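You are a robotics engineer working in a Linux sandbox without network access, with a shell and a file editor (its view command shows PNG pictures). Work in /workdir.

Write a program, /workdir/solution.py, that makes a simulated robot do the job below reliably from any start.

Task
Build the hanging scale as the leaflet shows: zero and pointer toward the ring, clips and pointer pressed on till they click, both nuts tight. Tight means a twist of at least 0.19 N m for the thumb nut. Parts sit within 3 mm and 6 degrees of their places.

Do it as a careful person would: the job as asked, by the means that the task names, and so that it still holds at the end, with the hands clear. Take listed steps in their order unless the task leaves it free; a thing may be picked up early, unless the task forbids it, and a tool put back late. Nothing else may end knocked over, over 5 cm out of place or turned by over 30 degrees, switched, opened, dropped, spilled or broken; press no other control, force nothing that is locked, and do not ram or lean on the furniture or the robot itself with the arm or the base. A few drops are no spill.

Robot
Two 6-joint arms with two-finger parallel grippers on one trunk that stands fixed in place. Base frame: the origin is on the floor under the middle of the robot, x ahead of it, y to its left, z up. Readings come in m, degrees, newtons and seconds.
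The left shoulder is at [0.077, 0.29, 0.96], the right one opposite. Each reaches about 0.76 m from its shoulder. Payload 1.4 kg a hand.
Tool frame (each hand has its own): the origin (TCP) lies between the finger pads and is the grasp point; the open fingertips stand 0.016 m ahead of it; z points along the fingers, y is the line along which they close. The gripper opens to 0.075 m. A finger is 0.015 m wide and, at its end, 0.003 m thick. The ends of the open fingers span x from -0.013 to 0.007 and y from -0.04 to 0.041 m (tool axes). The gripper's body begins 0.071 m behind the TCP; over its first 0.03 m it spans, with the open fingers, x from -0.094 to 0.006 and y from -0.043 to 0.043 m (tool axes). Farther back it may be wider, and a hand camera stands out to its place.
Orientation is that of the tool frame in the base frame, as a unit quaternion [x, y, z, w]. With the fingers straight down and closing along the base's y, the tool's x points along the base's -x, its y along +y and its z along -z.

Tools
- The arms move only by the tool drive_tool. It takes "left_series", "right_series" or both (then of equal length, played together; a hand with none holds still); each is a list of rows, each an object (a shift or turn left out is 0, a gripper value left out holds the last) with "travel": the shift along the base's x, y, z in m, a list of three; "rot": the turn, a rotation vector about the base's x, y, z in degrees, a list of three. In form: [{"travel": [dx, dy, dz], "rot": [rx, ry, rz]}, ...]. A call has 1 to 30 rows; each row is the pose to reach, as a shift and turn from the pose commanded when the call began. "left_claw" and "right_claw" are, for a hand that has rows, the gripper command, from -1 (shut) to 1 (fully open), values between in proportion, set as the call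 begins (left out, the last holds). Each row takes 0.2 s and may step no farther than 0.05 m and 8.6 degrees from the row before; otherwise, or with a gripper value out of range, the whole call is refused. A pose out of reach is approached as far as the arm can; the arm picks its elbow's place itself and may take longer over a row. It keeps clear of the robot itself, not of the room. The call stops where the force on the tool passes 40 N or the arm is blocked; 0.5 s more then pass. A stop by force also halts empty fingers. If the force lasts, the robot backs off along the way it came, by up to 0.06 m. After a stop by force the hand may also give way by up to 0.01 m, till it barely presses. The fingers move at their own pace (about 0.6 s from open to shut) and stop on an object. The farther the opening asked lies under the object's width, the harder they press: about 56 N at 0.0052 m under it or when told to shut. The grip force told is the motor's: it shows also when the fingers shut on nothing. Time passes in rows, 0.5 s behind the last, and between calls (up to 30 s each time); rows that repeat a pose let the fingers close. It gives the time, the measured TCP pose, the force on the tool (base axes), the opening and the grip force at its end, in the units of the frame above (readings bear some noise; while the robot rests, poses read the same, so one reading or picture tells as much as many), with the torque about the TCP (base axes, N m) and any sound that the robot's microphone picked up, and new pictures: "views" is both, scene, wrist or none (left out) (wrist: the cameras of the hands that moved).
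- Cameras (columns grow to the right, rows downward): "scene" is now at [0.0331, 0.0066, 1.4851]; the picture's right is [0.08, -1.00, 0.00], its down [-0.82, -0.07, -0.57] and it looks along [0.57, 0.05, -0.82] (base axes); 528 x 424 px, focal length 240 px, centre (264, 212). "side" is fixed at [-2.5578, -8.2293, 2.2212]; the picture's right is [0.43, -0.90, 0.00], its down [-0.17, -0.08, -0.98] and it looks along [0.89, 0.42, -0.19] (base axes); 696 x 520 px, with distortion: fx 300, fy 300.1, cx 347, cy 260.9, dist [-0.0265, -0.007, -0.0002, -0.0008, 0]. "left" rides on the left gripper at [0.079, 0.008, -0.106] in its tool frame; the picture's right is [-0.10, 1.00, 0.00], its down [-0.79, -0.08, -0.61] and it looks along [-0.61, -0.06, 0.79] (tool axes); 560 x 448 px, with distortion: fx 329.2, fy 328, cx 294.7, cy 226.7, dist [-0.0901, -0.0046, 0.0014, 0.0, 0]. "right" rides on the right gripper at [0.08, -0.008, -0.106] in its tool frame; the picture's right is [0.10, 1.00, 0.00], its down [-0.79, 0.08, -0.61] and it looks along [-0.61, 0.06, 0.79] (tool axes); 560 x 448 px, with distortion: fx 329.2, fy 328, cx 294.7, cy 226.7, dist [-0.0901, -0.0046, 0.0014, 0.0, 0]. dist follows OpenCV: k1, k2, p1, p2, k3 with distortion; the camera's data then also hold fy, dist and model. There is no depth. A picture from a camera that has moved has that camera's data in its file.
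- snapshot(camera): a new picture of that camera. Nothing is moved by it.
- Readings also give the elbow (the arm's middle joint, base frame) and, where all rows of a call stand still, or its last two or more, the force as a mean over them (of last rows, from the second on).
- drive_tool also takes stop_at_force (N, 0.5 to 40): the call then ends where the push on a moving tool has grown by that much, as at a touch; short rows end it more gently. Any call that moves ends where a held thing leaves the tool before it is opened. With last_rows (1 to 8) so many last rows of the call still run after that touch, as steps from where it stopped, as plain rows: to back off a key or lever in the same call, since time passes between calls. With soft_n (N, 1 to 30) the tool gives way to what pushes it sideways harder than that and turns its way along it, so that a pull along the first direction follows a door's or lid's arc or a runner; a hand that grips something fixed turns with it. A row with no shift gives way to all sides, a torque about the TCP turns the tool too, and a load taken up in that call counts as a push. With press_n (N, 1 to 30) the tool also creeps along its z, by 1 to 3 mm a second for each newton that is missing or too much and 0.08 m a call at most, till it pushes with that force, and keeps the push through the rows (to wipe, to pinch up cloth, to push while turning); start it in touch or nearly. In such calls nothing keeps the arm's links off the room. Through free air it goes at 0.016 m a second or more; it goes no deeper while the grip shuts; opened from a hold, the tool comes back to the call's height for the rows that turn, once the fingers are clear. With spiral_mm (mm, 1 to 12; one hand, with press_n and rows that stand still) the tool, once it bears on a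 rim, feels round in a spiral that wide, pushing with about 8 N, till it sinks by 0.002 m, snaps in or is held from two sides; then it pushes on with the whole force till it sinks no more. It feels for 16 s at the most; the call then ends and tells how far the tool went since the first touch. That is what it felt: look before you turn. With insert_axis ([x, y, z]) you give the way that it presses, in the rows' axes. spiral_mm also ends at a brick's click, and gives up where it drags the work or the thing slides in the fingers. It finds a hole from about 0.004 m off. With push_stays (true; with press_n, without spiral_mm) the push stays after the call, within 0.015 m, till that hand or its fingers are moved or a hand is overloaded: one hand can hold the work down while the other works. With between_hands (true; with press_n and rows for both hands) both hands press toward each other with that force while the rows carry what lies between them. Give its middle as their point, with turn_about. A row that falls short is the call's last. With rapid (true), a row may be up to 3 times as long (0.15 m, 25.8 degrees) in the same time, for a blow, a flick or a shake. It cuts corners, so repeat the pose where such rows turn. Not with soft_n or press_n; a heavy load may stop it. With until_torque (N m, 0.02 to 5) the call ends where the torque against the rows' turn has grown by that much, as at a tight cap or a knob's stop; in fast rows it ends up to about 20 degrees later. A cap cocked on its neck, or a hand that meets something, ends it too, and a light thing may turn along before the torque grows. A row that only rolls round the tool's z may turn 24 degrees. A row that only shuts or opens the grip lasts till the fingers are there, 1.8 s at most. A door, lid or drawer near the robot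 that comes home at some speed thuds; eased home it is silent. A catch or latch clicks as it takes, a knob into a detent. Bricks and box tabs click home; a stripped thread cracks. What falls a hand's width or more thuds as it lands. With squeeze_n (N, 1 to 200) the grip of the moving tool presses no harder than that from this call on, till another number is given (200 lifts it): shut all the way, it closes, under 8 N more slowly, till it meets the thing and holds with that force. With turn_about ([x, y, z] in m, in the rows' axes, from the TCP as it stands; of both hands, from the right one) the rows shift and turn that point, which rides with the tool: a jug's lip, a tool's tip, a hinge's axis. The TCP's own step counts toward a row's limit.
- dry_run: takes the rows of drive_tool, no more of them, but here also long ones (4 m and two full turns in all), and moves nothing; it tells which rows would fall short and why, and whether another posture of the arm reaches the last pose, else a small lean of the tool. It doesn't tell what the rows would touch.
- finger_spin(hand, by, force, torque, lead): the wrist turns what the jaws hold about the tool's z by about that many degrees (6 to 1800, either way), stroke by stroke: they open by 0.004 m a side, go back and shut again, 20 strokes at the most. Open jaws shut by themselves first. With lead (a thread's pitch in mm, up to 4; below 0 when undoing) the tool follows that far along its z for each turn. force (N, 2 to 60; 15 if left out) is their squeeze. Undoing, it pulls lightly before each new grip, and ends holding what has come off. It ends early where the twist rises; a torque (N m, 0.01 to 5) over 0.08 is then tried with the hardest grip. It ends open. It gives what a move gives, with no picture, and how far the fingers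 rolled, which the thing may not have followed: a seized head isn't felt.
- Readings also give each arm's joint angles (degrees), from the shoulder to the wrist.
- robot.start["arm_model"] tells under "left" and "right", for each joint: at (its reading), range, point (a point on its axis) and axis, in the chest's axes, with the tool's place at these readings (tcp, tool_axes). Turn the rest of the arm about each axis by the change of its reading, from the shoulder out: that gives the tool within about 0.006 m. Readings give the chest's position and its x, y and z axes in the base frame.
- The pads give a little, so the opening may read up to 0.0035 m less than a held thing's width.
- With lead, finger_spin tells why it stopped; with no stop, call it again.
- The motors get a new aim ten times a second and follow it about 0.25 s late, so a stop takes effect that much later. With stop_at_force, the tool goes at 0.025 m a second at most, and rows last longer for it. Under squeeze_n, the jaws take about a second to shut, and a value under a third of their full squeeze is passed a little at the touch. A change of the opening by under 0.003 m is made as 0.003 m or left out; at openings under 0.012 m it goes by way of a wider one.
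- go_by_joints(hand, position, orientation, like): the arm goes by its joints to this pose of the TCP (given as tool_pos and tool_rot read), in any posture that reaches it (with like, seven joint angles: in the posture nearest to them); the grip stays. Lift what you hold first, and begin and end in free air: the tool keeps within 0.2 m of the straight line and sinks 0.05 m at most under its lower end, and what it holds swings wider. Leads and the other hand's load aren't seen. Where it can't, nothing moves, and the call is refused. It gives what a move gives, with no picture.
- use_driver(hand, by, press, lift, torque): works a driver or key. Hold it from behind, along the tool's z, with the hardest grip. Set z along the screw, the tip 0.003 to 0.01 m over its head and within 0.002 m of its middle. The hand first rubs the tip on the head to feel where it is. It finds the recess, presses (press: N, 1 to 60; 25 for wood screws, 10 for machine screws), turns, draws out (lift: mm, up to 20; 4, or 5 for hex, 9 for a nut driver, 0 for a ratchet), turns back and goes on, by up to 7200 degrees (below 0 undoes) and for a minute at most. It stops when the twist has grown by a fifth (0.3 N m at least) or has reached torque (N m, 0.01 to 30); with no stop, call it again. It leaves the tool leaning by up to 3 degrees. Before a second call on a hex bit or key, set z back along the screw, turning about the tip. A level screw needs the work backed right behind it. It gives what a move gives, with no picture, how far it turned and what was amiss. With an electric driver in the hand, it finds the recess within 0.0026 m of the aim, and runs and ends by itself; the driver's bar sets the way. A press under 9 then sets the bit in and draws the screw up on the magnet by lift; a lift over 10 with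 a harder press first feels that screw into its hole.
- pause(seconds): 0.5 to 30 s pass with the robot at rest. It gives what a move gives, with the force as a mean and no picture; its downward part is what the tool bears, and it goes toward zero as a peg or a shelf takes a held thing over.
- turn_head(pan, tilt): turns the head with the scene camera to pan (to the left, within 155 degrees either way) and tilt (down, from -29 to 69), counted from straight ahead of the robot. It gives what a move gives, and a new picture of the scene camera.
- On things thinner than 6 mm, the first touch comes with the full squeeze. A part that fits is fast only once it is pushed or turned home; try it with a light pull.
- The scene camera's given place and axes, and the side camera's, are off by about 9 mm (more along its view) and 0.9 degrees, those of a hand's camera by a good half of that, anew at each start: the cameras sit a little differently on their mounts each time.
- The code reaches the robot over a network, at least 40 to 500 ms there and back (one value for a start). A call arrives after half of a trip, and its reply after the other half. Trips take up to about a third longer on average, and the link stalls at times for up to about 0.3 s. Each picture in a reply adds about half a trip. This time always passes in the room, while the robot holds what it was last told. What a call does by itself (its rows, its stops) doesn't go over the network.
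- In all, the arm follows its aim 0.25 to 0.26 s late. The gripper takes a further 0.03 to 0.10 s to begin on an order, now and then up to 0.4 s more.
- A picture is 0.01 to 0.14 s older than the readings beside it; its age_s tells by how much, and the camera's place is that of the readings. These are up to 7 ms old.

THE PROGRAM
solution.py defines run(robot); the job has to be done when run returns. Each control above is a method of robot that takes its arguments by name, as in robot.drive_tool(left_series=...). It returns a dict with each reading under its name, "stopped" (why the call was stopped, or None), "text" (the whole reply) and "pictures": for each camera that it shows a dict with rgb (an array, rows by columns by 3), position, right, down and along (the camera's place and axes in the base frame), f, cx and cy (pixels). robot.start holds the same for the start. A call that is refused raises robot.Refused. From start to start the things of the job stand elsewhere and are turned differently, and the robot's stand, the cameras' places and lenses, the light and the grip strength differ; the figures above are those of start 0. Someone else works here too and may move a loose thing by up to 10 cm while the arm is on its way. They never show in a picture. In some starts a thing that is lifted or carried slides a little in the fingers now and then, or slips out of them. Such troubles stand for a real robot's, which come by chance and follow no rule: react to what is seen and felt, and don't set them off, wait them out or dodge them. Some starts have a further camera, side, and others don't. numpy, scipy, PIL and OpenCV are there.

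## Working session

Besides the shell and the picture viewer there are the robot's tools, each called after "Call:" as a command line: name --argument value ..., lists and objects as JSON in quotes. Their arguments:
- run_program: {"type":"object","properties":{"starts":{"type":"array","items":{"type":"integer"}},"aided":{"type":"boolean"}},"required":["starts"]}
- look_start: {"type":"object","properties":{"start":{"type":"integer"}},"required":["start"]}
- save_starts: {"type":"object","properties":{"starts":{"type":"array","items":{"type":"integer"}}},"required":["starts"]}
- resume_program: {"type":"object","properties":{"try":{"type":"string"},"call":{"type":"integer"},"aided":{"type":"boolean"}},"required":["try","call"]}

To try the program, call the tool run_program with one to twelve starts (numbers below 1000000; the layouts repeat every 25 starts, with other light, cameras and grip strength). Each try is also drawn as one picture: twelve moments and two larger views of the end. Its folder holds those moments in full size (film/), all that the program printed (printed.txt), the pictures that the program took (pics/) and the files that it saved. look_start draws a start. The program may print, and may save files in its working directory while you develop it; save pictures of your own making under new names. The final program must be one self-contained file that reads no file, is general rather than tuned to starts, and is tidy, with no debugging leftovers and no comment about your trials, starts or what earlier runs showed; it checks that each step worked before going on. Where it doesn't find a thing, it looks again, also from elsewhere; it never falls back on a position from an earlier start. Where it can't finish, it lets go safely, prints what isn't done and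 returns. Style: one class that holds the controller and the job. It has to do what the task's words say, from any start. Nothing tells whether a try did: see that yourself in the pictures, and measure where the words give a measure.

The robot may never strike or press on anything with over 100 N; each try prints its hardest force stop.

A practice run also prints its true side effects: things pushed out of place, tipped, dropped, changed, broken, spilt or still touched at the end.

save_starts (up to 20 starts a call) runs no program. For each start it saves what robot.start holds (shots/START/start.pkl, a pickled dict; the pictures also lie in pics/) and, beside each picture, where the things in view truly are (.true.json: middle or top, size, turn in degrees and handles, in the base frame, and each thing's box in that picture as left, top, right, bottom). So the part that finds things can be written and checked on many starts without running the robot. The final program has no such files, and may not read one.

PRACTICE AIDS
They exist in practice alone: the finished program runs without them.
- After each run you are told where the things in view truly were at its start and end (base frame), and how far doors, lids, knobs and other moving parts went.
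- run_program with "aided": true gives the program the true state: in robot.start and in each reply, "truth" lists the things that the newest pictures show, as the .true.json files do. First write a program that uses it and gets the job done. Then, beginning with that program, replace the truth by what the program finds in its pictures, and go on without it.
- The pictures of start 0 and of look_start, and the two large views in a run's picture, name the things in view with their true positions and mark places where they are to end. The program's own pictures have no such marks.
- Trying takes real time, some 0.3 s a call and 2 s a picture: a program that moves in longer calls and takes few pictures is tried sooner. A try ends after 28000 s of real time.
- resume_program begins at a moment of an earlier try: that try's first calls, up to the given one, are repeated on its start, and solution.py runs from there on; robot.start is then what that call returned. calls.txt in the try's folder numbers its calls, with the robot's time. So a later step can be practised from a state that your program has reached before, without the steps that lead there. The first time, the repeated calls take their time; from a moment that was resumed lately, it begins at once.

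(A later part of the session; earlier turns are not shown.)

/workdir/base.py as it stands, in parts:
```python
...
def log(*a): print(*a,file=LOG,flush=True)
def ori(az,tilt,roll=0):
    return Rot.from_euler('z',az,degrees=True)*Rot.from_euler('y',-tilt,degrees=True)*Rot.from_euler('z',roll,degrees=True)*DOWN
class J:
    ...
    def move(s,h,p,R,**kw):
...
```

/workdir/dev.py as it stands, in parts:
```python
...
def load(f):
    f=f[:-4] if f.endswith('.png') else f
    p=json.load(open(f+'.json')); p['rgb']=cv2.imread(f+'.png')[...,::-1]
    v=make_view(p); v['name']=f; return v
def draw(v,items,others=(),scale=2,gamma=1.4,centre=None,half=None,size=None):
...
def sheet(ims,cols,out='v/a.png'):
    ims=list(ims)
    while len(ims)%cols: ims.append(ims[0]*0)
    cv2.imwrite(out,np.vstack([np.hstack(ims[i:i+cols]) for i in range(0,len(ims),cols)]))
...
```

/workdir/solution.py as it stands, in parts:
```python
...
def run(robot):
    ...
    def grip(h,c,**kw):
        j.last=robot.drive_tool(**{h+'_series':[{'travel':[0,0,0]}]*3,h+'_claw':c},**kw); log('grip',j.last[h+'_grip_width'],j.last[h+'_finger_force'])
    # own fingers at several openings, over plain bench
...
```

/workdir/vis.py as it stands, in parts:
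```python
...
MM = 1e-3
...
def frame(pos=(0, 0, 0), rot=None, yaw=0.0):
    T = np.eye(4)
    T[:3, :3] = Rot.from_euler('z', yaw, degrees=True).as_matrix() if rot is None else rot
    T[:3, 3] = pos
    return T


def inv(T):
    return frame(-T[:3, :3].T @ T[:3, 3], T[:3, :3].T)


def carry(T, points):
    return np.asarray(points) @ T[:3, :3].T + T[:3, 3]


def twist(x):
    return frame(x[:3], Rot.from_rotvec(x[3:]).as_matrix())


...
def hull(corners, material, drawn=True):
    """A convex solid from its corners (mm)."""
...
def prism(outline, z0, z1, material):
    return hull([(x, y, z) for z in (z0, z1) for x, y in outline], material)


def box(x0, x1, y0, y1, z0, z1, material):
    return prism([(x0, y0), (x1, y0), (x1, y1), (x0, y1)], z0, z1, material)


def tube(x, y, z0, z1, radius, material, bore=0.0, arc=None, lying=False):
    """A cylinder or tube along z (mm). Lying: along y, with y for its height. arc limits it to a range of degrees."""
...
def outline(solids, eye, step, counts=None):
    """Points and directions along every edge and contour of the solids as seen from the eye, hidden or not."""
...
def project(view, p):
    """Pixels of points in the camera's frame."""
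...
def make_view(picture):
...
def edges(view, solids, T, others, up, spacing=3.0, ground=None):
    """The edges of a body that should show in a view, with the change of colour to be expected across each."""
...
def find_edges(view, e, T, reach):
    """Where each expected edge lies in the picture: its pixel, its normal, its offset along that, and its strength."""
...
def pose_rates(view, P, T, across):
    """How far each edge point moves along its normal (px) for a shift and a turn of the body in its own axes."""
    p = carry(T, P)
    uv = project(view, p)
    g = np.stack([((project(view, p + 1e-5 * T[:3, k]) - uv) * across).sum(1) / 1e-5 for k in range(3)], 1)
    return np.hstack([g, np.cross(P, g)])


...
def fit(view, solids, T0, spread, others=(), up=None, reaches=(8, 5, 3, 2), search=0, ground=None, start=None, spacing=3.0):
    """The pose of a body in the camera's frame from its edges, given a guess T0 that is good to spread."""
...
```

View /workdir/v/a.png

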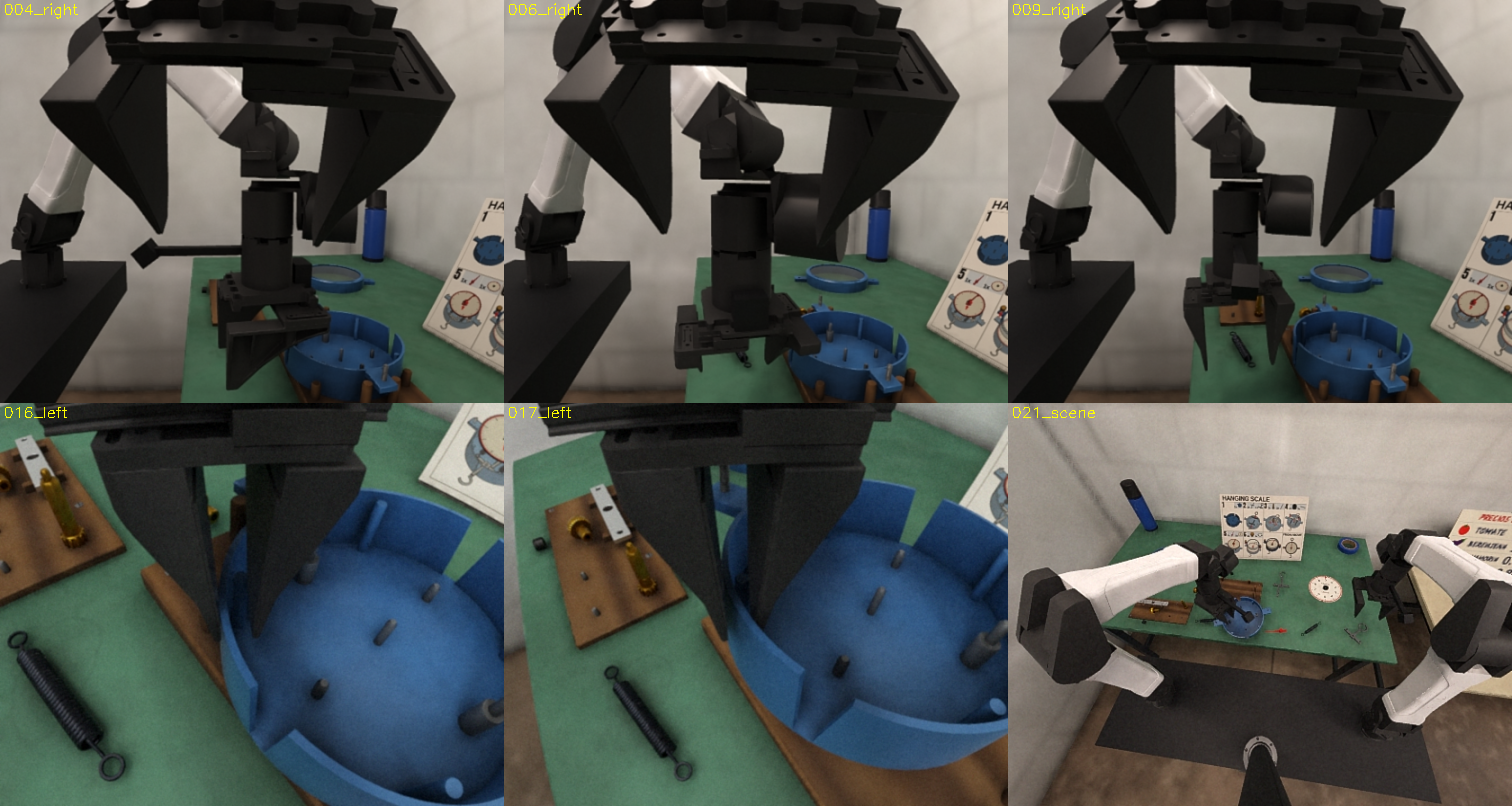

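```bash
cd /workdir
python3 - <<'E'
import pickle,cv2,numpy as np
for s in range(25):
    d=pickle.load(open(f'shots/{s}/start.pkl','rb')); o=[]
    for c in('left','right'):
        g=d['pictures'][c]['rgb'][...,1].astype(np.float32); r=g-cv2.GaussianBlur(g,(0,0),1.5)
        b=cv2.GaussianBlur(g,(0,0),3); sh=np.percentile(np.hypot(*np.gradient(cv2.GaussianBlur(g,(0,0),.6))),99.7)/np.percentile(np.hypot(*np.gradient(b)),99.7)
        o.append('%s n%.1f sh%.2f m%d'%(c[0],np.median(np.abs(r)),sh,g.mean()))
    print(s,*o,end=' | ' if s%2==0 else '\n')
E
cat >> base.py <<'E'
def wrist_ok(h,p,R):
    """margin (m) of reach and joint angles, closed form"""
    M=R.as_matrix(); sg=1 if h=='left' else -1
    W=p-0.1665*M[:,2]-0.0437*M[:,0]-np.array([0.06,0.3*sg,0.96])
    r=np.array([W[0],W[1],0]); r/=np.linalg.norm(r); n=np.cross([0,0,1],r)
    d=M[:,2]-n*(n@M[:,2]); d/=np.linalg.norm(d); V=W-0.074*d-0.02*r
    L=np.linalg.norm(V)
    a5=np.cross(n,d); roll=np.degrees(np.arctan2(np.cross(a5,M[:,0])@M[:,2],a5@M[:,0]))
    fore=np.arctan2(V[2],V@r)-np.arccos(np.clip((L*L+.2523**2-.264**2)/(2*L*.2523),-1,1))
    j4=np.degrees(fore-np.arctan2(d[2],d@r))-14.2
    return L<0.505 and abs(roll)<112 and abs(j4)<84,(L,roll,j4)
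def aim(h,target,dist,az,elev,lead=18):
    """tool pose whose camera sees target from this direction, lead degrees beyond the fingertips"""
    R=ori(az,90-elev-37.6+lead); v=Rot.from_euler('z',az,degrees=True).apply([np.cos(np.radians(elev)),0,-np.sin(np.radians(elev))])
    cam=np.array([0.079,0.008,-0.106]) if h=='left' else np.array([0.08,-0.008,-0.106])
    return np.array(target)-dist*v-R.apply(cam),R
E
cat base.py > solution.py; cat >> solution.py <<'E'
def run(robot):
    j=J(robot); recs=[]
    things=[t for t in robot.start['truth']]
    for h in('left','right'):
        j.last=robot.drive_tool(**{h+'_series':[{'travel':[0,0,0]}]*3,h+'_claw':-1})
    for h,sg in(('left',1),('right',-1)):
        seen=set()
        for t in sorted(things,key=lambda t:-sg*t['centre'][1]):
            c=np.array(t['centre']); big=t['name'] in('scale case','glazed cover','scale dial')
            if t['name']!='scale case' and (c[1]>0.03)!=(h=='left'): continue
            if t['name'] in seen: continue
            seen.add(t['name'])
            az0=np.degrees(np.arctan2(c[1]-0.3*sg,c[0]-0.06)); n=0
            for daz,el in ((0,85),(-70,50),(70,50),(0,45),(-35,65),(35,65),(0,65),(-30,45),(30,45)):
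                for dist in np.arange(0.2 if big else 0.12,0.27,0.02):
                    p,R=aim(h,c,dist,az0+daz,el,lead=22 if big else 24)
                    if p[2]>(0.85 if abs(c[1]-0.1)<0.2 else 0.80) and wrist_ok(h,p,R)[0]: break
                else: continue
                if n>=(7 if t['name']=='scale case' else 4): break
                n+=1
                o=j.move(h,p,R,views='wrist'); log(t['name'],daz,el,dist,wrist_ok(h,p,R)[1])
                recs.append(dict(o,thing=t,hand=h))
        j.move(h,[0.3,0.4*sg,0.95],ori(0,0))
    pickle.dump(dict(recs=recs,start={k:v for k,v in robot.start.items() if k!='pictures'}),open('recs.pkl','wb'))
E
```

```text
0 l n0.7 sh2.49 m89 r n0.8 sh2.10 m96 | 1 l n1.0 sh3.10 m86 r n0.7 sh2.32 m89
2 l n1.0 sh2.95 m85 r n0.7 sh2.33 m79 | 3 l n0.7 sh2.43 m84 r n0.8 sh2.13 m86
4 l n1.3 sh2.93 m78 r n0.9 sh2.81 m86 | 5 l n1.2 sh2.31 m70 r n1.2 sh2.88 m92
6 l n0.9 sh2.01 m87 r n1.4 sh2.29 m73 | 7 l n1.1 sh3.45 m82 r n1.1 sh2.86 m70
8 l n1.4 sh3.20 m72 r n0.8 sh2.70 m104 | 9 l n0.8 sh3.15 m76 r n1.1 sh2.07 m87
10 l n1.0 sh2.87 m74 r n0.6 sh1.97 m66 | 11 l n1.0 sh2.45 m74 r n1.5 sh2.69 m92
12 l n1.6 sh2.58 m105 r n1.5 sh2.47 m114 | 13 l n0.7 sh2.83 m89 r n0.7 sh2.36 m86
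14 l n0.6 sh3.21 m72 r n1.2 sh2.31 m74 | 15 l n0.9 sh3.32 m84 r n1.2 sh3.15 m83
16 l n0.7 sh3.28 m69 r n0.9 sh3.06 m89 | 17 l n1.7 sh2.43 m107 r n0.8 sh2.44 m104
18 l n1.8 sh2.49 m81 r n0.7 sh2.74 m94 | 19 l n1.3 sh2.81 m114 r n0.8 sh2.55 m98
20 l n1.1 sh2.96 m82 r n0.7 sh2.43 m84 | 21 l n1.1 sh2.37 m80 r n1.5 sh2.05 m76
22 l n1.0 sh2.17 m97 r n0.7 sh3.09 m113 | 23 l n0.7 sh2.87 m90 r n0.8 sh2.30 m107
24 l n0.6 sh2.37 m33 r n0.9 sh2.67 m95 | 
```

```bash
cd /workdir; sed -i 's/else 0.80) and/else 0.81) and/' solution.py
```

```text
(no output)
```

Call:
run_program --starts '[16,8]' --aided true

```text
start 16: the program ran to its end; ended at 117 s after 43 calls; force stops 0; side effects: none; picture: runs/009_start16/film.png
truly, at the start (base frame, m): ring hanger middle [0.491, -0.382, 0.748], turned -21.0 degrees; hook bar middle [0.672, -0.265, 0.748], turned 120.0 degrees; coil spring middle [0.416, 0.034, 0.746], turned -84.0 degrees; coil spring middle [0.442, -0.15, 0.746], turned -112.0 degrees; brass pinion middle [0.47, 0.145, 0.778], turned -90.0 degrees; bearing bridge middle [0.471, 0.293, 0.76], turned -91.0 degrees; scale dial middle [0.74, -0.453, 0.745], turned -13.0 degrees; glazed cover middle [0.737, 0.299, 0.755], turned 22.0 degrees; scale pointer middle [0.454, -0.578, 0.746], turned -166.0 degrees; push clip middle [0.509, 0.477, 0.746], turned -91.0 degrees; thumb nut middle [0.655, 0.116, 0.753], turned 128.0 degrees; push clip middle [0.434, 0.259, 0.754], turned 30.0 degrees; thumb nut middle [0.533, 0.127, 0.753], turned 105.0 degrees; scale case middle [0.575, -0.05, 0.791], turned -90.0 degrees
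truly, at the end (base frame, m): ring hanger middle [0.491, -0.382, 0.748], turned -21.0 degrees; hook bar middle [0.672, -0.265, 0.748], turned 120.0 degrees; coil spring middle [0.416, 0.034, 0.746], turned -84.0 degrees; coil spring middle [0.442, -0.15, 0.746], turned -112.0 degrees; brass pinion middle [0.47, 0.145, 0.778], turned -90.0 degrees; bearing bridge middle [0.471, 0.293, 0.76], turned -91.0 degrees; scale dial middle [0.74, -0.453, 0.745], turned -13.0 degrees; glazed cover middle [0.737, 0.299, 0.755], turned 22.0 degrees; scale pointer middle [0.454, -0.578, 0.746], turned -166.0 degrees; thumb nut middle [0.655, 0.116, 0.753], turned 128.0 degrees; thumb nut middle [0.533, 0.127, 0.753], turned 105.0 degrees

start 8: the program ran to its end; ended at 101 s after 39 calls; force stops 0; side effects: none; picture: runs/009_start8/film.png
truly, at the start (base frame, m): ring hanger middle [0.47, -0.483, 0.748], turned -102.0 degrees; hook bar middle [0.637, -0.154, 0.748], turned -95.0 degrees; coil spring middle [0.464, -0.037, 0.746], turned 0.0 degrees; coil spring middle [0.47, -0.165, 0.746], turned -128.0 degrees; brass pinion middle [0.47, 0.245, 0.778], turned -90.0 degrees; bearing bridge middle [0.47, 0.392, 0.76], turned -90.0 degrees; scale dial middle [0.703, -0.355, 0.745], turned 143.0 degrees; glazed cover middle [0.745, 0.417, 0.755], turned -63.0 degrees; scale pointer middle [0.44, -0.353, 0.746], turned 125.0 degrees; push clip middle [0.47, 0.524, 0.746], turned -151.0 degrees; thumb nut middle [0.423, 0.216, 0.761], turned -106.0 degrees; push clip middle [0.422, 0.273, 0.754], turned -132.0 degrees; thumb nut middle [0.418, 0.412, 0.761], turned 151.0 degrees; scale case middle [0.575, 0.05, 0.791], turned -90.0 degrees
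truly, at the end (base frame, m): ring hanger middle [0.47, -0.483, 0.748], turned -102.0 degrees; hook bar middle [0.637, -0.154, 0.748], turned -95.0 degrees; coil spring middle [0.464, -0.037, 0.746], turned 0.0 degrees; coil spring middle [0.47, -0.165, 0.746], turned -128.0 degrees; brass pinion middle [0.47, 0.245, 0.778], turned -90.0 degrees; bearing bridge middle [0.47, 0.392, 0.76], turned -90.0 degrees; scale dial middle [0.703, -0.355, 0.745], turned 143.0 degrees; glazed cover middle [0.745, 0.417, 0.755], turned -63.0 degrees; scale pointer middle [0.44, -0.353, 0.746], turned 125.0 degrees; thumb nut middle [0.423, 0.216, 0.761], turned -106.0 degrees; thumb nut middle [0.423, 0.349, 0.759], turned 150.0 degrees
```

```bash
cd /workdir; ls runs; R=$(ls -d runs/*start16 | tail -1); ls $R | tr '\n' ' '; python3 - <<E
from dev import *
import pickle
d=pickle.load(open('$R/recs.pkl','rb')); ims=[]
for i,r in enumerate(d['recs']):
    t=r['thing']
    if t['name'] not in('glazed cover','brass pinion','push clip','thumb nut','scale pointer','scale dial'): continue
    v=make_view(r['pictures'][r['hand']]); p=carry(inv(v['read']),t['centre']); u=project(v,p).astype(int); h=int(max(t['size'])*.5*329/p[2]+22)
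    im=cv2.copyMakeBorder(v['rgb'][...,::-1],400,400,400,400,0)[u[1]+400-h:u[1]+400+h,u[0]+400-h:u[0]+400+h][::-1,::-1]
    im=cv2.resize((255*(im/255.)**(1/1.3)).astype(np.uint8),(260,260),interpolation=cv2.INTER_CUBIC); cv2.putText(im,str(i),(3,14),0,.5,(0,255,255)); ims.append(im)
sheet(ims,6)
E
```

```text
003_start5
004_start18
005_start18
006_start18
007_start18
008_start18
009_start16
009_start8
calls.txt film film.png log.txt pics printed.txt recs.pkl solution.py 
```

View /workdir/v/a.png

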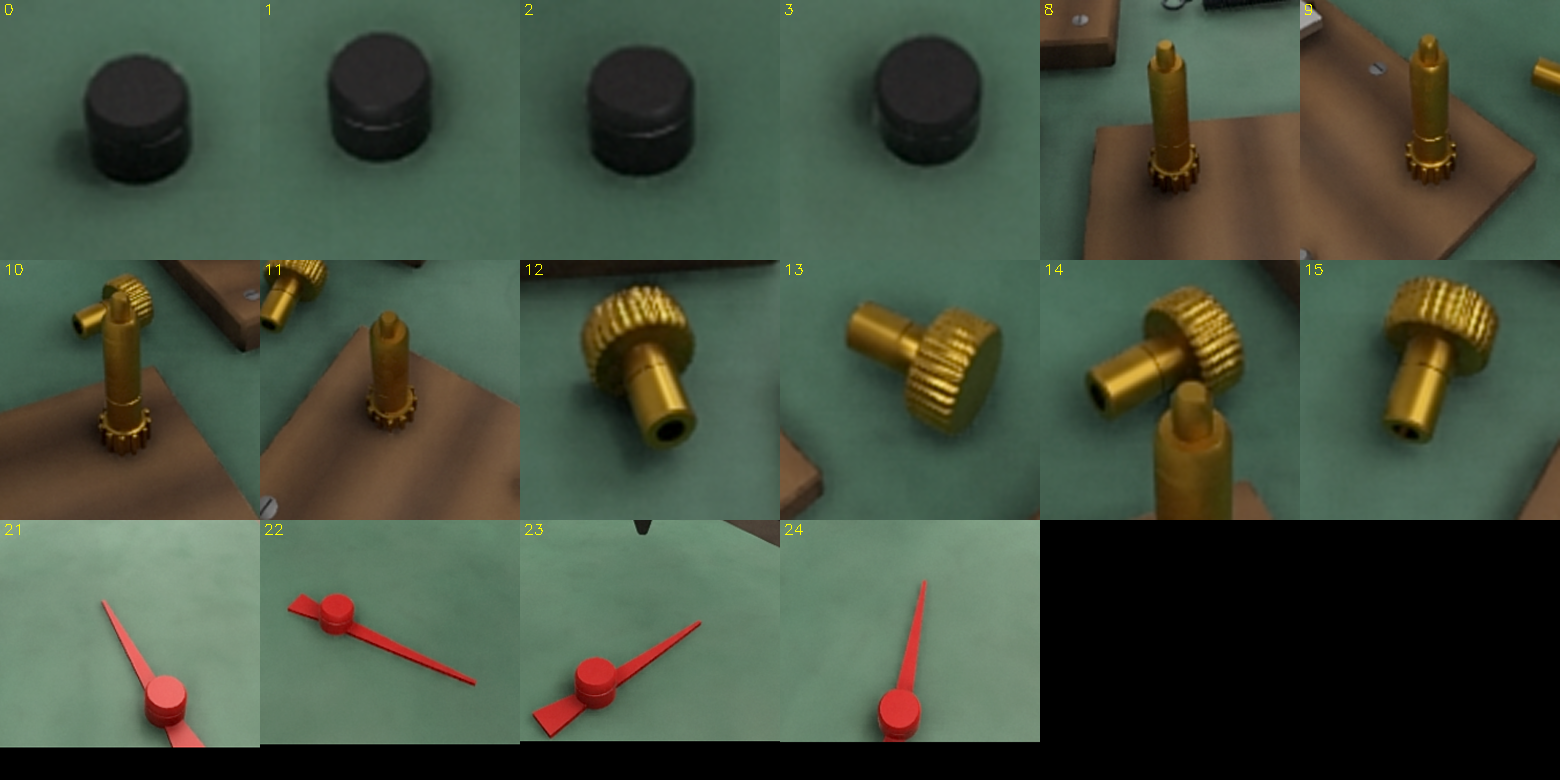

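```bash
cd /workdir; cat base.py > solution.py; cat >> solution.py <<'E'
def run(robot):
    j=J(robot); recs=[]
    things=[t for t in robot.start['truth']]
    for h in('left','right'):
        j.last=robot.drive_tool(**{h+'_series':[{'travel':[0,0,0]}]*3,h+'_claw':-1})
    for h,sg,names in(('left',1,['glazed cover']),('right',-1,['scale dial','hook bar'])):
        for t in things:
            c=np.array(t['centre'])
            if t['name'] not in names: continue
            az0=np.degrees(np.arctan2(c[1]-0.3*sg,c[0]-0.06)); n=0
            for daz,el in ((0,55),(0,45),(0,30),(-25,45),(25,45),(-40,35),(40,35),(-15,30)):
                ok=False
                for dist in np.arange(0.17,0.27,0.02):
                    for lead in (18,25,32):
                        p,R=aim(h,c,dist,az0+daz,el,lead=lead)
                        if p[2]>0.82 and wrist_ok(h,p,R)[0]: ok=True;break
                    if ok:break
                else: continue
                o=j.move(h,p,R,views='wrist'); log(t['name'],daz,el,dist,wrist_ok(h,p,R)[1])
                recs.append(dict(o,thing=t,hand=h))
        j.move(h,[0.3,0.4*sg,0.95],ori(0,0))
    pickle.dump(dict(recs=recs,start={k:v for k,v in robot.start.items() if k!='pictures'}),open('recs.pkl','wb'))
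E
```

```text
(no output)
```

Call:
run_program --starts '[1]' --aided true

```text
start 1: the program ran to its end; ended at 55 s after 26 calls; force stops 0; side effects: none; picture: runs/010_start1/film.png
truly, at the start (base frame, m): ring hanger middle [0.38, -0.341, 0.748], turned 132.0 degrees; hook bar middle [0.61, -0.223, 0.748], turned 91.0 degrees; coil spring middle [0.504, -0.358, 0.746], turned 180.0 degrees; coil spring middle [0.409, -0.163, 0.746], turned -175.0 degrees; brass pinion middle [0.47, 0.145, 0.778], turned -90.0 degrees; bearing bridge middle [0.47, 0.292, 0.76], turned -90.0 degrees; scale dial middle [0.635, -0.494, 0.745], turned -101.0 degrees; glazed cover middle [0.686, 0.278, 0.755], turned 88.0 degrees; scale pointer middle [0.703, -0.332, 0.746], turned -81.0 degrees; push clip middle [0.473, 0.478, 0.746], turned 177.0 degrees; thumb nut middle [0.429, 0.287, 0.761], turned -95.0 degrees; push clip middle [0.447, 0.033, 0.746], turned 124.0 degrees; thumb nut middle [0.371, 0.15, 0.753], turned 180.0 degrees; scale case middle [0.575, -0.05, 0.791], turned -90.0 degrees
truly, at the end (base frame, m): ring hanger middle [0.38, -0.341, 0.748], turned 132.0 degrees; hook bar middle [0.61, -0.223, 0.748], turned 91.0 degrees; coil spring middle [0.504, -0.358, 0.746], turned 180.0 degrees; coil spring middle [0.409, -0.163, 0.746], turned -175.0 degrees; brass pinion middle [0.47, 0.145, 0.778], turned -90.0 degrees; bearing bridge middle [0.47, 0.292, 0.76], turned -90.0 degrees; scale dial middle [0.635, -0.494, 0.745], turned -101.0 degrees; glazed cover middle [0.686, 0.278, 0.755], turned 88.0 degrees; thumb nut middle [0.429, 0.287, 0.761], turned -95.0 degrees; push clip middle [0.447, 0.033, 0.746], turned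 124.0 degrees; thumb nut middle [0.371, 0.15, 0.753], turned 180.0 degrees
```

```bash
cd /workdir; R=$(ls -d runs/*start1 | tail -1); echo $R; python3 - <<E
from dev import *
import pickle
d=pickle.load(open('$R/recs.pkl','rb')); ims=[]
print([r['thing']['name'][:7] for r in d['recs']])
for i,r in enumerate(d['recs']):
    t=r['thing']
    if t['name'] not in('glazed cover',): continue
    ims.append(r['pictures'][r['hand']]['rgb'][::-1,::-1,::-1][148:].copy()); cv2.putText(ims[-1],str(i),(3,14),0,.5,(0,255,255))
sheet(ims[:6],3)
E
```

```text
runs/010_start1
['glazed ', 'glazed ', 'glazed ', 'glazed ', 'glazed ', 'glazed ', 'glazed ', 'hook ba', 'hook ba', 'hook ba', 'hook ba', 'hook ba', 'hook ba', 'hook ba', 'hook ba', 'scale d', 'scale d', 'scale d', 'scale d', 'scale d', 'scale d', 'scale d']
```

View /workdir/v/a.png

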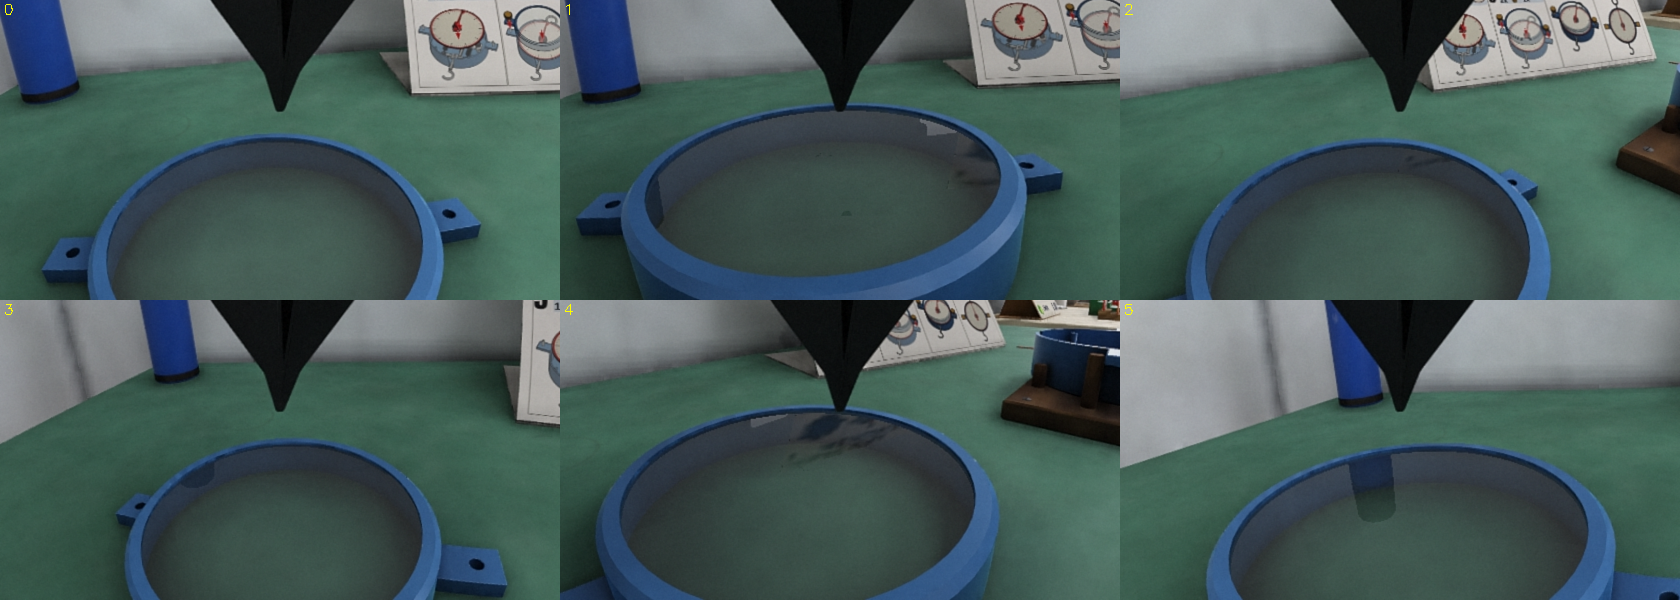

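```bash
cd /workdir
cat > models.py <<'E'
from vis import *
def case(p):
    s=[tube(0,0,0,p['fl'],p['Ri'],'blue')]
    a=np.degrees(np.arcsin(p['sf']/p['Ri'])); b=np.degrees(np.arcsin(p['sn']/p['Ri']))
    s+=[tube(0,0,0,p['H'],p['Ro'],'blue',p['Ri'],arc) for arc in((-90+b,90-a),(90+a,270-b))]
    s+=[tube(0,0,0,p['fl'],p['Ro'],'blue',p['Ri'])]
    for k in(-1,1):
        s+=[box(k*84,k*p['ex'],-p['ew'],p['ew'],p['e0'],p['e1'],'blue'),tube(k*p['sx'],0,p['e1'],p['sz'],p['sr'],'steel'),
            tube(k*p['px'],0,p['fl'],p['pz0'],p['pr0'],'steel'),tube(k*p['px'],0,p['pz0'],p['pz'],p['pr'],'steel')]
        s+=[tube(k*p['lx'],j*p['lx'],p['fl'],p['lz'],p['lr'],'blue') for j in(-1,1)]
    s+=[tube(0,p['fy'],p['fl'],p['fz'],p['fr'],'steel'),tube(0,-p['ny'],p['fl'],p['fz'],p['fr'],'steel'),tube(0,0,p['fl'],p['cz'],p['cr'],'steel')]
    return s
def hanger(p):
    s=[box(-p['w'],p['w'],-p['bw'],p['bw'],0,p['t'],'steel'),box(-p['b'],p['b'],-p['b'],p['b'],0,p['bt'],'steel'),tube(0,0,p['bt']-.02,p['bt']+.02,p['hr'],'black'),
       box(-p['sw'],p['sw'],0,p['ry']-p['ro']+1,0,p['t'],'steel'),tube(0,p['ry'],p['r0'],p['r1'],p['ro'],'steel',p['ri'])]
    return s+[tube(k*p['px'],p['py'],p['t'],p['pz'],p['pr'],'steel') for k in(-1,1)]
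def hookbar(p):
    s=[box(-p['w'],p['w'],-p['bw'],p['bw'],0,p['t'],'steel'),box(-p['b'],p['b'],-p['b'],p['b'],0,p['bt'],'steel'),tube(0,0,p['bt']-.02,p['bt']+.02,p['hr'],'black'),
       box(-p['sw'],p['sw'],-p['sy'],0,0,p['t'],'steel'),tube(p['rx'],-p['ry'],p['r0'],p['r1'],p['ro'],'steel',p['ri'],(-150,90)),
       box(p['k0'],p['k1'],0,p['ky'],0,p['kt'],'steel')]
    return s+[tube(k*p['px'],p['py'],p['t'],p['pz'],p['pr'],'steel') for k in(-1,1)]
def spring(p):
    return [tube(0,p['r'],-p['l'],p['l'],p['r'],'black',lying=True)]+[tube(0,k*p['ey'],p['e0'],p['e1'],p['ro'],'black',p['ri']) for k in(-1,1)]
def pinion(p):
    return [tube(0,0,0,p['gz'],p['gr'],'brass'),tube(0,0,p['gz'],p['sz'],p['sr'],'brass'),tube(0,0,p['sz'],p['tz'],p['tr'],'brass')]
def bridge(p):
    return [box(-p['l'],p['l'],-p['w'],p['w'],0,p['t'],'zinc')]+[tube(x,0,p['t']-.02,p['t']+.02,r,'black') for x,r in((0,p['cr']),(p['hx'],p['hr']),(-p['hx'],p['hr']))]
def clip(p): return [tube(0,0,0,p['h'],p['r'],'black')]
def nut(p): return [tube(0,0,0,p['z'],p['sr'],'brass'),tube(0,0,p['z'],p['h'],p['r'],'brass'),tube(0,0,-.02,.02,p['hr'],'black')]
def pointer(p):
    return [tube(0,0,0,p['h'],p['r'],'red'),prism([(-p['w0'],6),(p['w0'],6),(p['w1'],p['l']),(-p['w1'],p['l'])],p['z0'],p['z1'],'red'),prism([(-p['w2'],-6),(p['w2'],-6),(p['w3'],-p['m']),(-p['w3'],-p['m'])],p['z0'],p['z1'],'red')]
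def dial(p):
    return [tube(0,0,0,p['t'],p['R'],'paper'),tube(0,0,p['t']-.02,p['t']+.02,p['R1'],'red',p['R0']),tube(0,0,p['t'],p['h'],p['r'],'black',p['b'])]
def cover(p):
    s=[tube(0,0,0,p['h0'],p['Ro'],'blue',p['Ri']),tube(0,0,p['h']-2.5,p['h'],p['Rt'],'blue',p['Rg'])]
    for k in(-1,1): s+=[box(k*84,k*p['ex'],-p['ew'],p['ew'],0,p['et'],'blue'),tube(k*p['sx'],0,p['et']-.02,p['et']+.02,p['hr'],'black')]
    return s
P0=dict(
case=dict(fl=3,Ri=82,Ro=85.5,sf=6,sn=8,H=46,ex=118,ew=11,e0=40,e1=46,sx=107,sz=65.5,sr=3,px=58.5,pz0=26,pr0=5,pz=36.6,pr=2.5,lx=54.3,lz=43.6,lr=3,fy=52.8,ny=48.4,fz=17.6,fr=2.5,cz=24,cr=2),
hanger=dict(w=41,bw=5,t=6,b=9,bt=8,hr=3,sw=4,ry=72,ro=17,ri=12,r0=0,r1=6,px=35,py=0,pz=17,pr=2),
hookbar=dict(w=41,bw=5,t=6,b=9,bt=8,hr=3,sw=4,sy=52,rx=0,ry=68,ro=17,ri=12,r0=0,r1=6,k0=7,k1=15,ky=76,kt=6,px=35,py=0,pz=17,pr=2),
spring=dict(r=6.4,l=35,ey=50,e0=0,e1=2,ro=5.5,ri=3.5),
pinion=dict(gz=7,gr=7,sz=52,sr=5,tz=60,tr=2.5),bridge=dict(l=68,w=10,t=6,cr=6,hx=58.5,hr=3.2),clip=dict(h=12,r=8),nut=dict(z=21,sr=6,h=33,r=12.8,hr=3.3),
pointer=dict(h=12,r=8,w0=3.5,w1=.8,l=70,z0=0,z1=2,w2=3,w3=5,m=22),dial=dict(t=2,R=80.5,R1=79,R0=76,h=11,r=12,b=6),
cover=dict(h0=27,Ro=86,Ri=82,h=30,Rt=83,Rg=77,ex=119,ew=11,et=8,sx=107,hr=3.5))
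NAMES={'scale case':'case','ring hanger':'hanger','hook bar':'hookbar','coil spring':'spring','brass pinion':'pinion','bearing bridge':'bridge','push clip':'clip','thumb nut':'nut','scale pointer':'pointer','scale dial':'dial','glazed cover':'cover'}
MID=dict(case=(0,0,33),hanger=(0,40.3,8.5),hookbar=(0,-4,8.5),spring=(0,0,6.5),pinion=(0,0,30),bridge=(0,0,3),clip=(0,0,6),nut=(0,0,16.5),pointer=(0,24,6),dial=(0,0,5.5),cover=(0,0,15))
def true_pose(t):
    n=NAMES[t['name']]
    return frame(t['centre'],yaw=t['yaw'])@frame(-np.array(MID[n])*MM)
CAM={'left':(np.array([0.079,0.008,-0.106])),'right':np.array([0.08,-0.008,-0.106])}
def fingers(opening,grow=2):
    s=[]
    for k in(-1,1):
        g=opening/MM/2
        s+=[hull([(x,k*(g+y),z) for x,y,z in [(5+grow,-grow,17+grow),(-6-grow,-grow,17+grow),(5+grow,3+grow,17+grow),(-6-grow,3+grow,17+grow),(7+grow,-grow,-60),(7+grow,22+grow,-60),(-50,-grow,-60),(-50,35+grow,-60)]],'hand',False)]
    return s+[box(-94,6,-60,60,-110,-52,'hand')]
def tool_in_cam(r,h,v): return inv(v['read'])@frame(r[h+'_tool_pos'],Rot.from_quat(r[h+'_tool_rot']).as_matrix())
E
cat > shapefit.py <<'E'
from dev import *
import models as M, pickle
from scipy.optimize import least_squares
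def gather(name,runs):
    out=[]
    for run in runs:
        for r in pickle.load(open(f'runs/{run}/recs.pkl','rb'))['recs']:
            if M.NAMES[r['thing']['name']]!=name: continue
            h=r['hand']; v=make_view(r['pictures'][h]); v['rec']=r; v['run']=run
            v['others']=[(M.fingers(r[h+'_grip_width']),M.tool_in_cam(r,h,v))]
            v['T']=inv(v['read'])@M.true_pose(r['thing']); v['up']=v['read'][2,:3]; v['ground']='wood' if name in('pinion','bridge') else None
            out.append(v)
    return out
def refit(V,solids,first=False,rot=.05):
    for v in V:
        f=fit(v,solids,v['T'],[.02,.02,.02,rot,rot,.1],v['others'],v['up'],reaches=(10,6,4,3,2) if first else (3,2),search=45 if first else 0,ground=v['ground'])
        v['T']=f['T']; v['fit']=f
def shape(V,build,p,fixed,rounds=(4,3,2,2)):
    keys=[k for k in p if k not in fixed]; p=dict(p); p0=dict(p)
    for reach in rounds:
        S=build(p); n=len(keys); H=np.zeros((n+6*len(V),)*2); rows=[]
        for i,v in enumerate(V):
            e=edges(v,S,v['T'],v['others'],v['up'],2.0,v['ground'])
            uv,ac,off,st=find_edges(v,e,v['T'],reach); J=np.zeros((len(uv),len(H)))
            J[:,n+6*i:n+6*i+6]=pose_rates(v,e['P'],v['T'],ac)
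            for j,k in enumerate(keys):
                Q=outline(build(dict(p,**{k:p[k]+.01})),inv(v['T'])[:3,3],1,e['counts'])[0][e['index']]
                J[:,j]=((project(v,carry(v['T'],Q))-uv)*ac).sum(1)/.01
            rows.append((J,off,st))
        J,off,st=[np.concatenate(a) for a in zip(*rows)]; x=np.zeros(len(H))
        pr=np.diag(np.r_[np.full(n,1/.5**2),np.tile([1/.005**2]*3+[1/.01**2]*2+[1/.05**2],len(V))])
        for _ in range(5):
            m=off-J@x; w=np.minimum(st/.08,1)/(1+(m/(.3*reach))**2)**2/(.4*reach)**2
            H=J.T@(w[:,None]*J)+pr; x=np.linalg.solve(H,J.T@(w*off))
        for j,k in enumerate(keys): p[k]+=x[j]
        for i,v in enumerate(V): v['T']=v['T']@twist(x[n+6*i:n+6*i+6])
    sd=np.sqrt(np.diag(np.linalg.inv(H)))
    print(' '.join('%s=%.2f%s'%(k,p[k],'?' if sd[j]>.15 else '') for j,k in enumerate(keys)))
    return p
E
python3 - <<'E'
from shapefit import *
import time
V=gather('case',['009_start16','009_start8']); p=M.P0['case']; t=time.time()
refit(V,M.case(p),True); print(time.time()-t,len(V),[round(v['fit']['share'],2) for v in V])
p=shape(V,M.case,p,['ex','sz'],(5,4,3,3,2,2)); refit(V,M.case(p)); print([round(v['fit']['share'],2) for v in V])
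sheet([draw(v,[(M.case(p),v['T'])],v['others'],size=700) for v in (V[0],V[len(V)//2+1])],2)
E
```

```text
1.0937108993530273 8 [np.float64(0.53), np.float64(0.56), np.float64(0.59), np.float64(0.62), np.float64(0.6), np.float64(0.59), np.float64(0.6), np.float64(0.57)]
fl=4.97 Ri=81.78 Ro=85.42 sf=6.47 sn=8.08? H=46.80 ew=12.33 e0=40.50 e1=46.24 sx=106.08 sr=2.97 px=57.95 pz0=22.94 pr0=5.76 pz=35.41 pr=2.92 lx=53.94 lz=42.84 lr=3.27 fy=52.33 ny=47.94 fz=16.42? fr=2.82 cz=23.98? cr=2.28
[np.float64(0.65), np.float64(0.72), np.float64(0.72), np.float64(0.73), np.float64(0.71), np.float64(0.7), np.float64(0.74), np.float64(0.7)]
```

View /workdir/v/a.png

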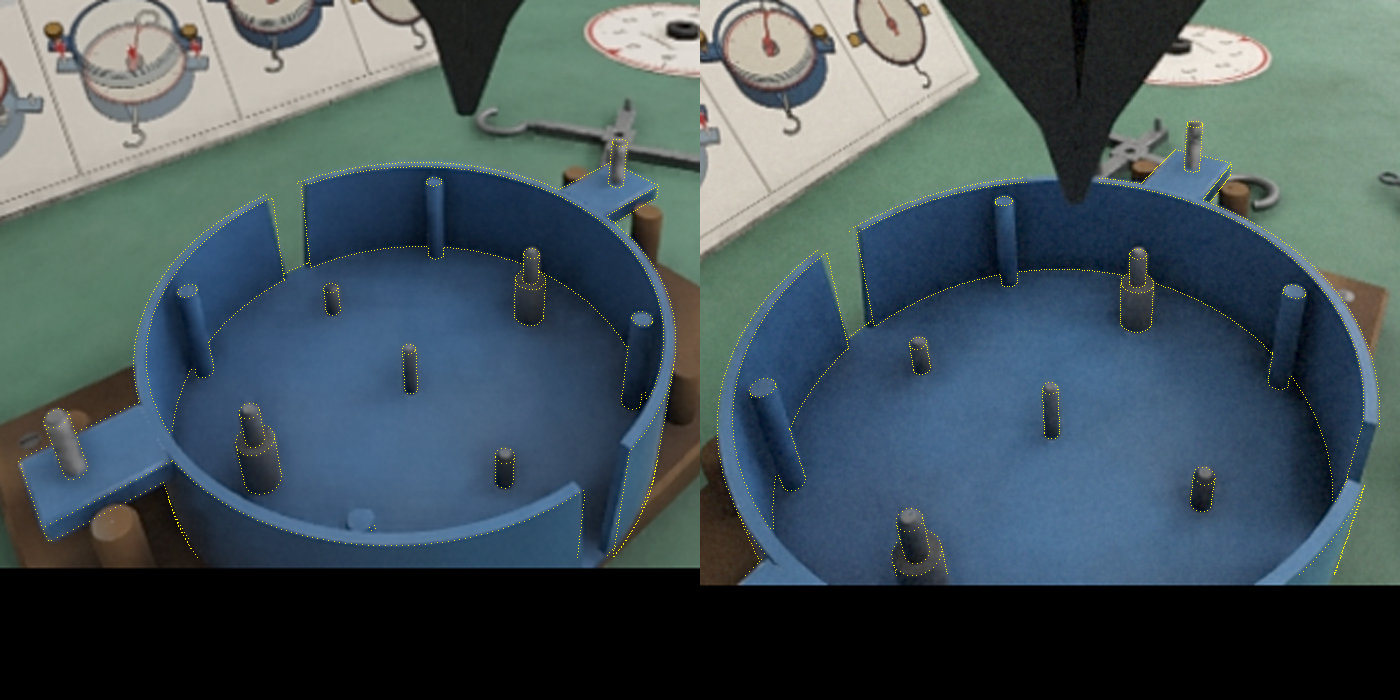

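```bash
cd /workdir; cat > fitall.py <<'E'
from shapefit import *
import sys
runs=['009_start16','009_start8','010_start1']
FIX=dict(case=['ex','sz'],hanger=['w','t'],hookbar=['w','t'],spring=['ey'],pinion=['tz'],bridge=['l'],clip=['r'],nut=['h'],pointer=['l'],dial=['R','t'],cover=['ex'])
try: PP=pickle.load(open('params.pkl','rb'))
except: PP=dict(M.P0)
ims=[]
for name in sys.argv[1:]:
    V=gather(name,runs); p=PP[name]; build=getattr(M,name)
    if name=='case':
        for k,T in pickle.load(open('caseT.pkl','rb')).items():
            v=load(f'runs/006_start18/pics/{k}_left'); v.update(T=T@frame((0,0,-.0036)),up=v['read'][2,:3],ground=None)
            v['others']=[(M.fingers(.075),inv(frame(M.CAM['left'],np.array([[-.1,.995,0],[-.786,-.079,-.613],[-.61,-.061,.79]]).T)))]; V.append(v)
    if name=='nut':
        for v in V:
            best=None
            for yaw in range(0,360,15):
                T=inv(v['read'])@frame(v['rec']['thing']['centre'],yaw=yaw)@frame(rot=Rot.from_euler('y',90,degrees=True).as_matrix())@frame((0,0,-.0165))
                f=fit(v,build(p),T,[.02]*3+[.1]*3,v['others'],v['up'],search=40,reaches=(5,3))
                if best is None or f['share']>best['share']: best=f
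            v['T']=best['T']
    else: refit(V,build(p),True,.02)
    V=[v for v in V if v.get('fit',{'share':1})['share']>.2]
    print(name,len(V),end=': '); p=shape(V,build,p,FIX[name],(6,5,4,3,3,2,2)); refit(V,build(p),rot=.02); print('   ',np.array([v['fit']['share'] for v in V]))
    PP[name]=p
    ims+=[draw(v,[(build(p),v['T'])],v['others'],size=400) for v in (V[0],V[len(V)//2+1])]
pickle.dump(PP,open('params.pkl','wb')); sheet(ims,4)
E
python3 fitall.py case >/dev/null; python3 fitall.py case; python3 fitall.py hanger hookbar spring pinion bridge nut pointer dial
```

```text
case 14: fl=5.21 Ri=81.68 Ro=85.33 sf=6.63 sn=7.83 H=46.94 ew=12.34 e0=40.64 e1=46.28 sx=106.04 sr=2.97 px=57.90 pz0=23.02 pr0=5.76 pz=35.41 pr=2.92 lx=53.92 lz=42.91 lr=3.31 fy=52.26 ny=47.91 fz=16.55 fr=2.79 cz=24.08 cr=2.25
    [0.65 0.71 0.72 0.73 0.71 0.7  0.74 0.7  0.66 0.65 0.6  0.64 0.64 0.66]
hanger 8: bw=4.85 b=8.93 bt=6.55 hr=3.27 sw=3.99 ry=68.19 ro=18.81 ri=11.97 r0=-0.70 r1=5.93 px=34.12 py=0.22 pz=16.42 pr=2.01
    [0.71 0.62 0.68 0.78 0.68 0.73 0.68 0.77]
hookbar 14: bw=5.33 b=9.66 bt=6.48 hr=3.18 sw=4.04 sy=51.94? rx=0.74 ry=67.90? ro=15.94 ri=11.12 r0=-2.36 r1=4.67 k0=7.69 k1=15.85 ky=75.55? kt=6.32 px=33.88 py=-0.22 pz=15.17 pr=1.88
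    [0.75 0.69 0.73 0.73 0.73 0.66 0.68 0.67 0.53 0.65 0.61 0.61 0.57 0.54]
spring 12: r=6.52 l=34.01 e0=1.19 e1=3.42 ro=5.31 ri=3.21
    [0.4  0.66 0.63 0.63 0.56 0.61 0.64 0.73 0.42 0.66 0.56 0.73]
pinion 8: gz=9.95 gr=7.49 sz=52.83 sr=5.71 tr=2.83
    [0.7  0.7  0.67 0.63 0.62 0.69 0.71 0.76]
bridge 8: w=10.05 t=5.25 cr=6.26 hx=57.88 hr=3.09
    [0.79 0.77 0.98 0.91 0.94 1.   0.97 0.96]
nut 8: z=21.05 sr=5.72 r=12.68 hr=3.30
    [0.8  0.96 0.76 0.88 0.71 0.21 0.24 0.29]
pointer 8: h=11.19 r=7.81 w0=3.59 w1=0.80 z0=-0.01 z1=1.73 w2=3.67 w3=6.15 m=24.88
    [0.81 0.96 0.95 0.92 0.98 0.94 0.95 0.96]
dial 6: R1=78.00 R0=75.26 h=10.33 r=13.52 b=6.78
    [0.97 0.97 0.97 0.98 0.98 0.66]
```

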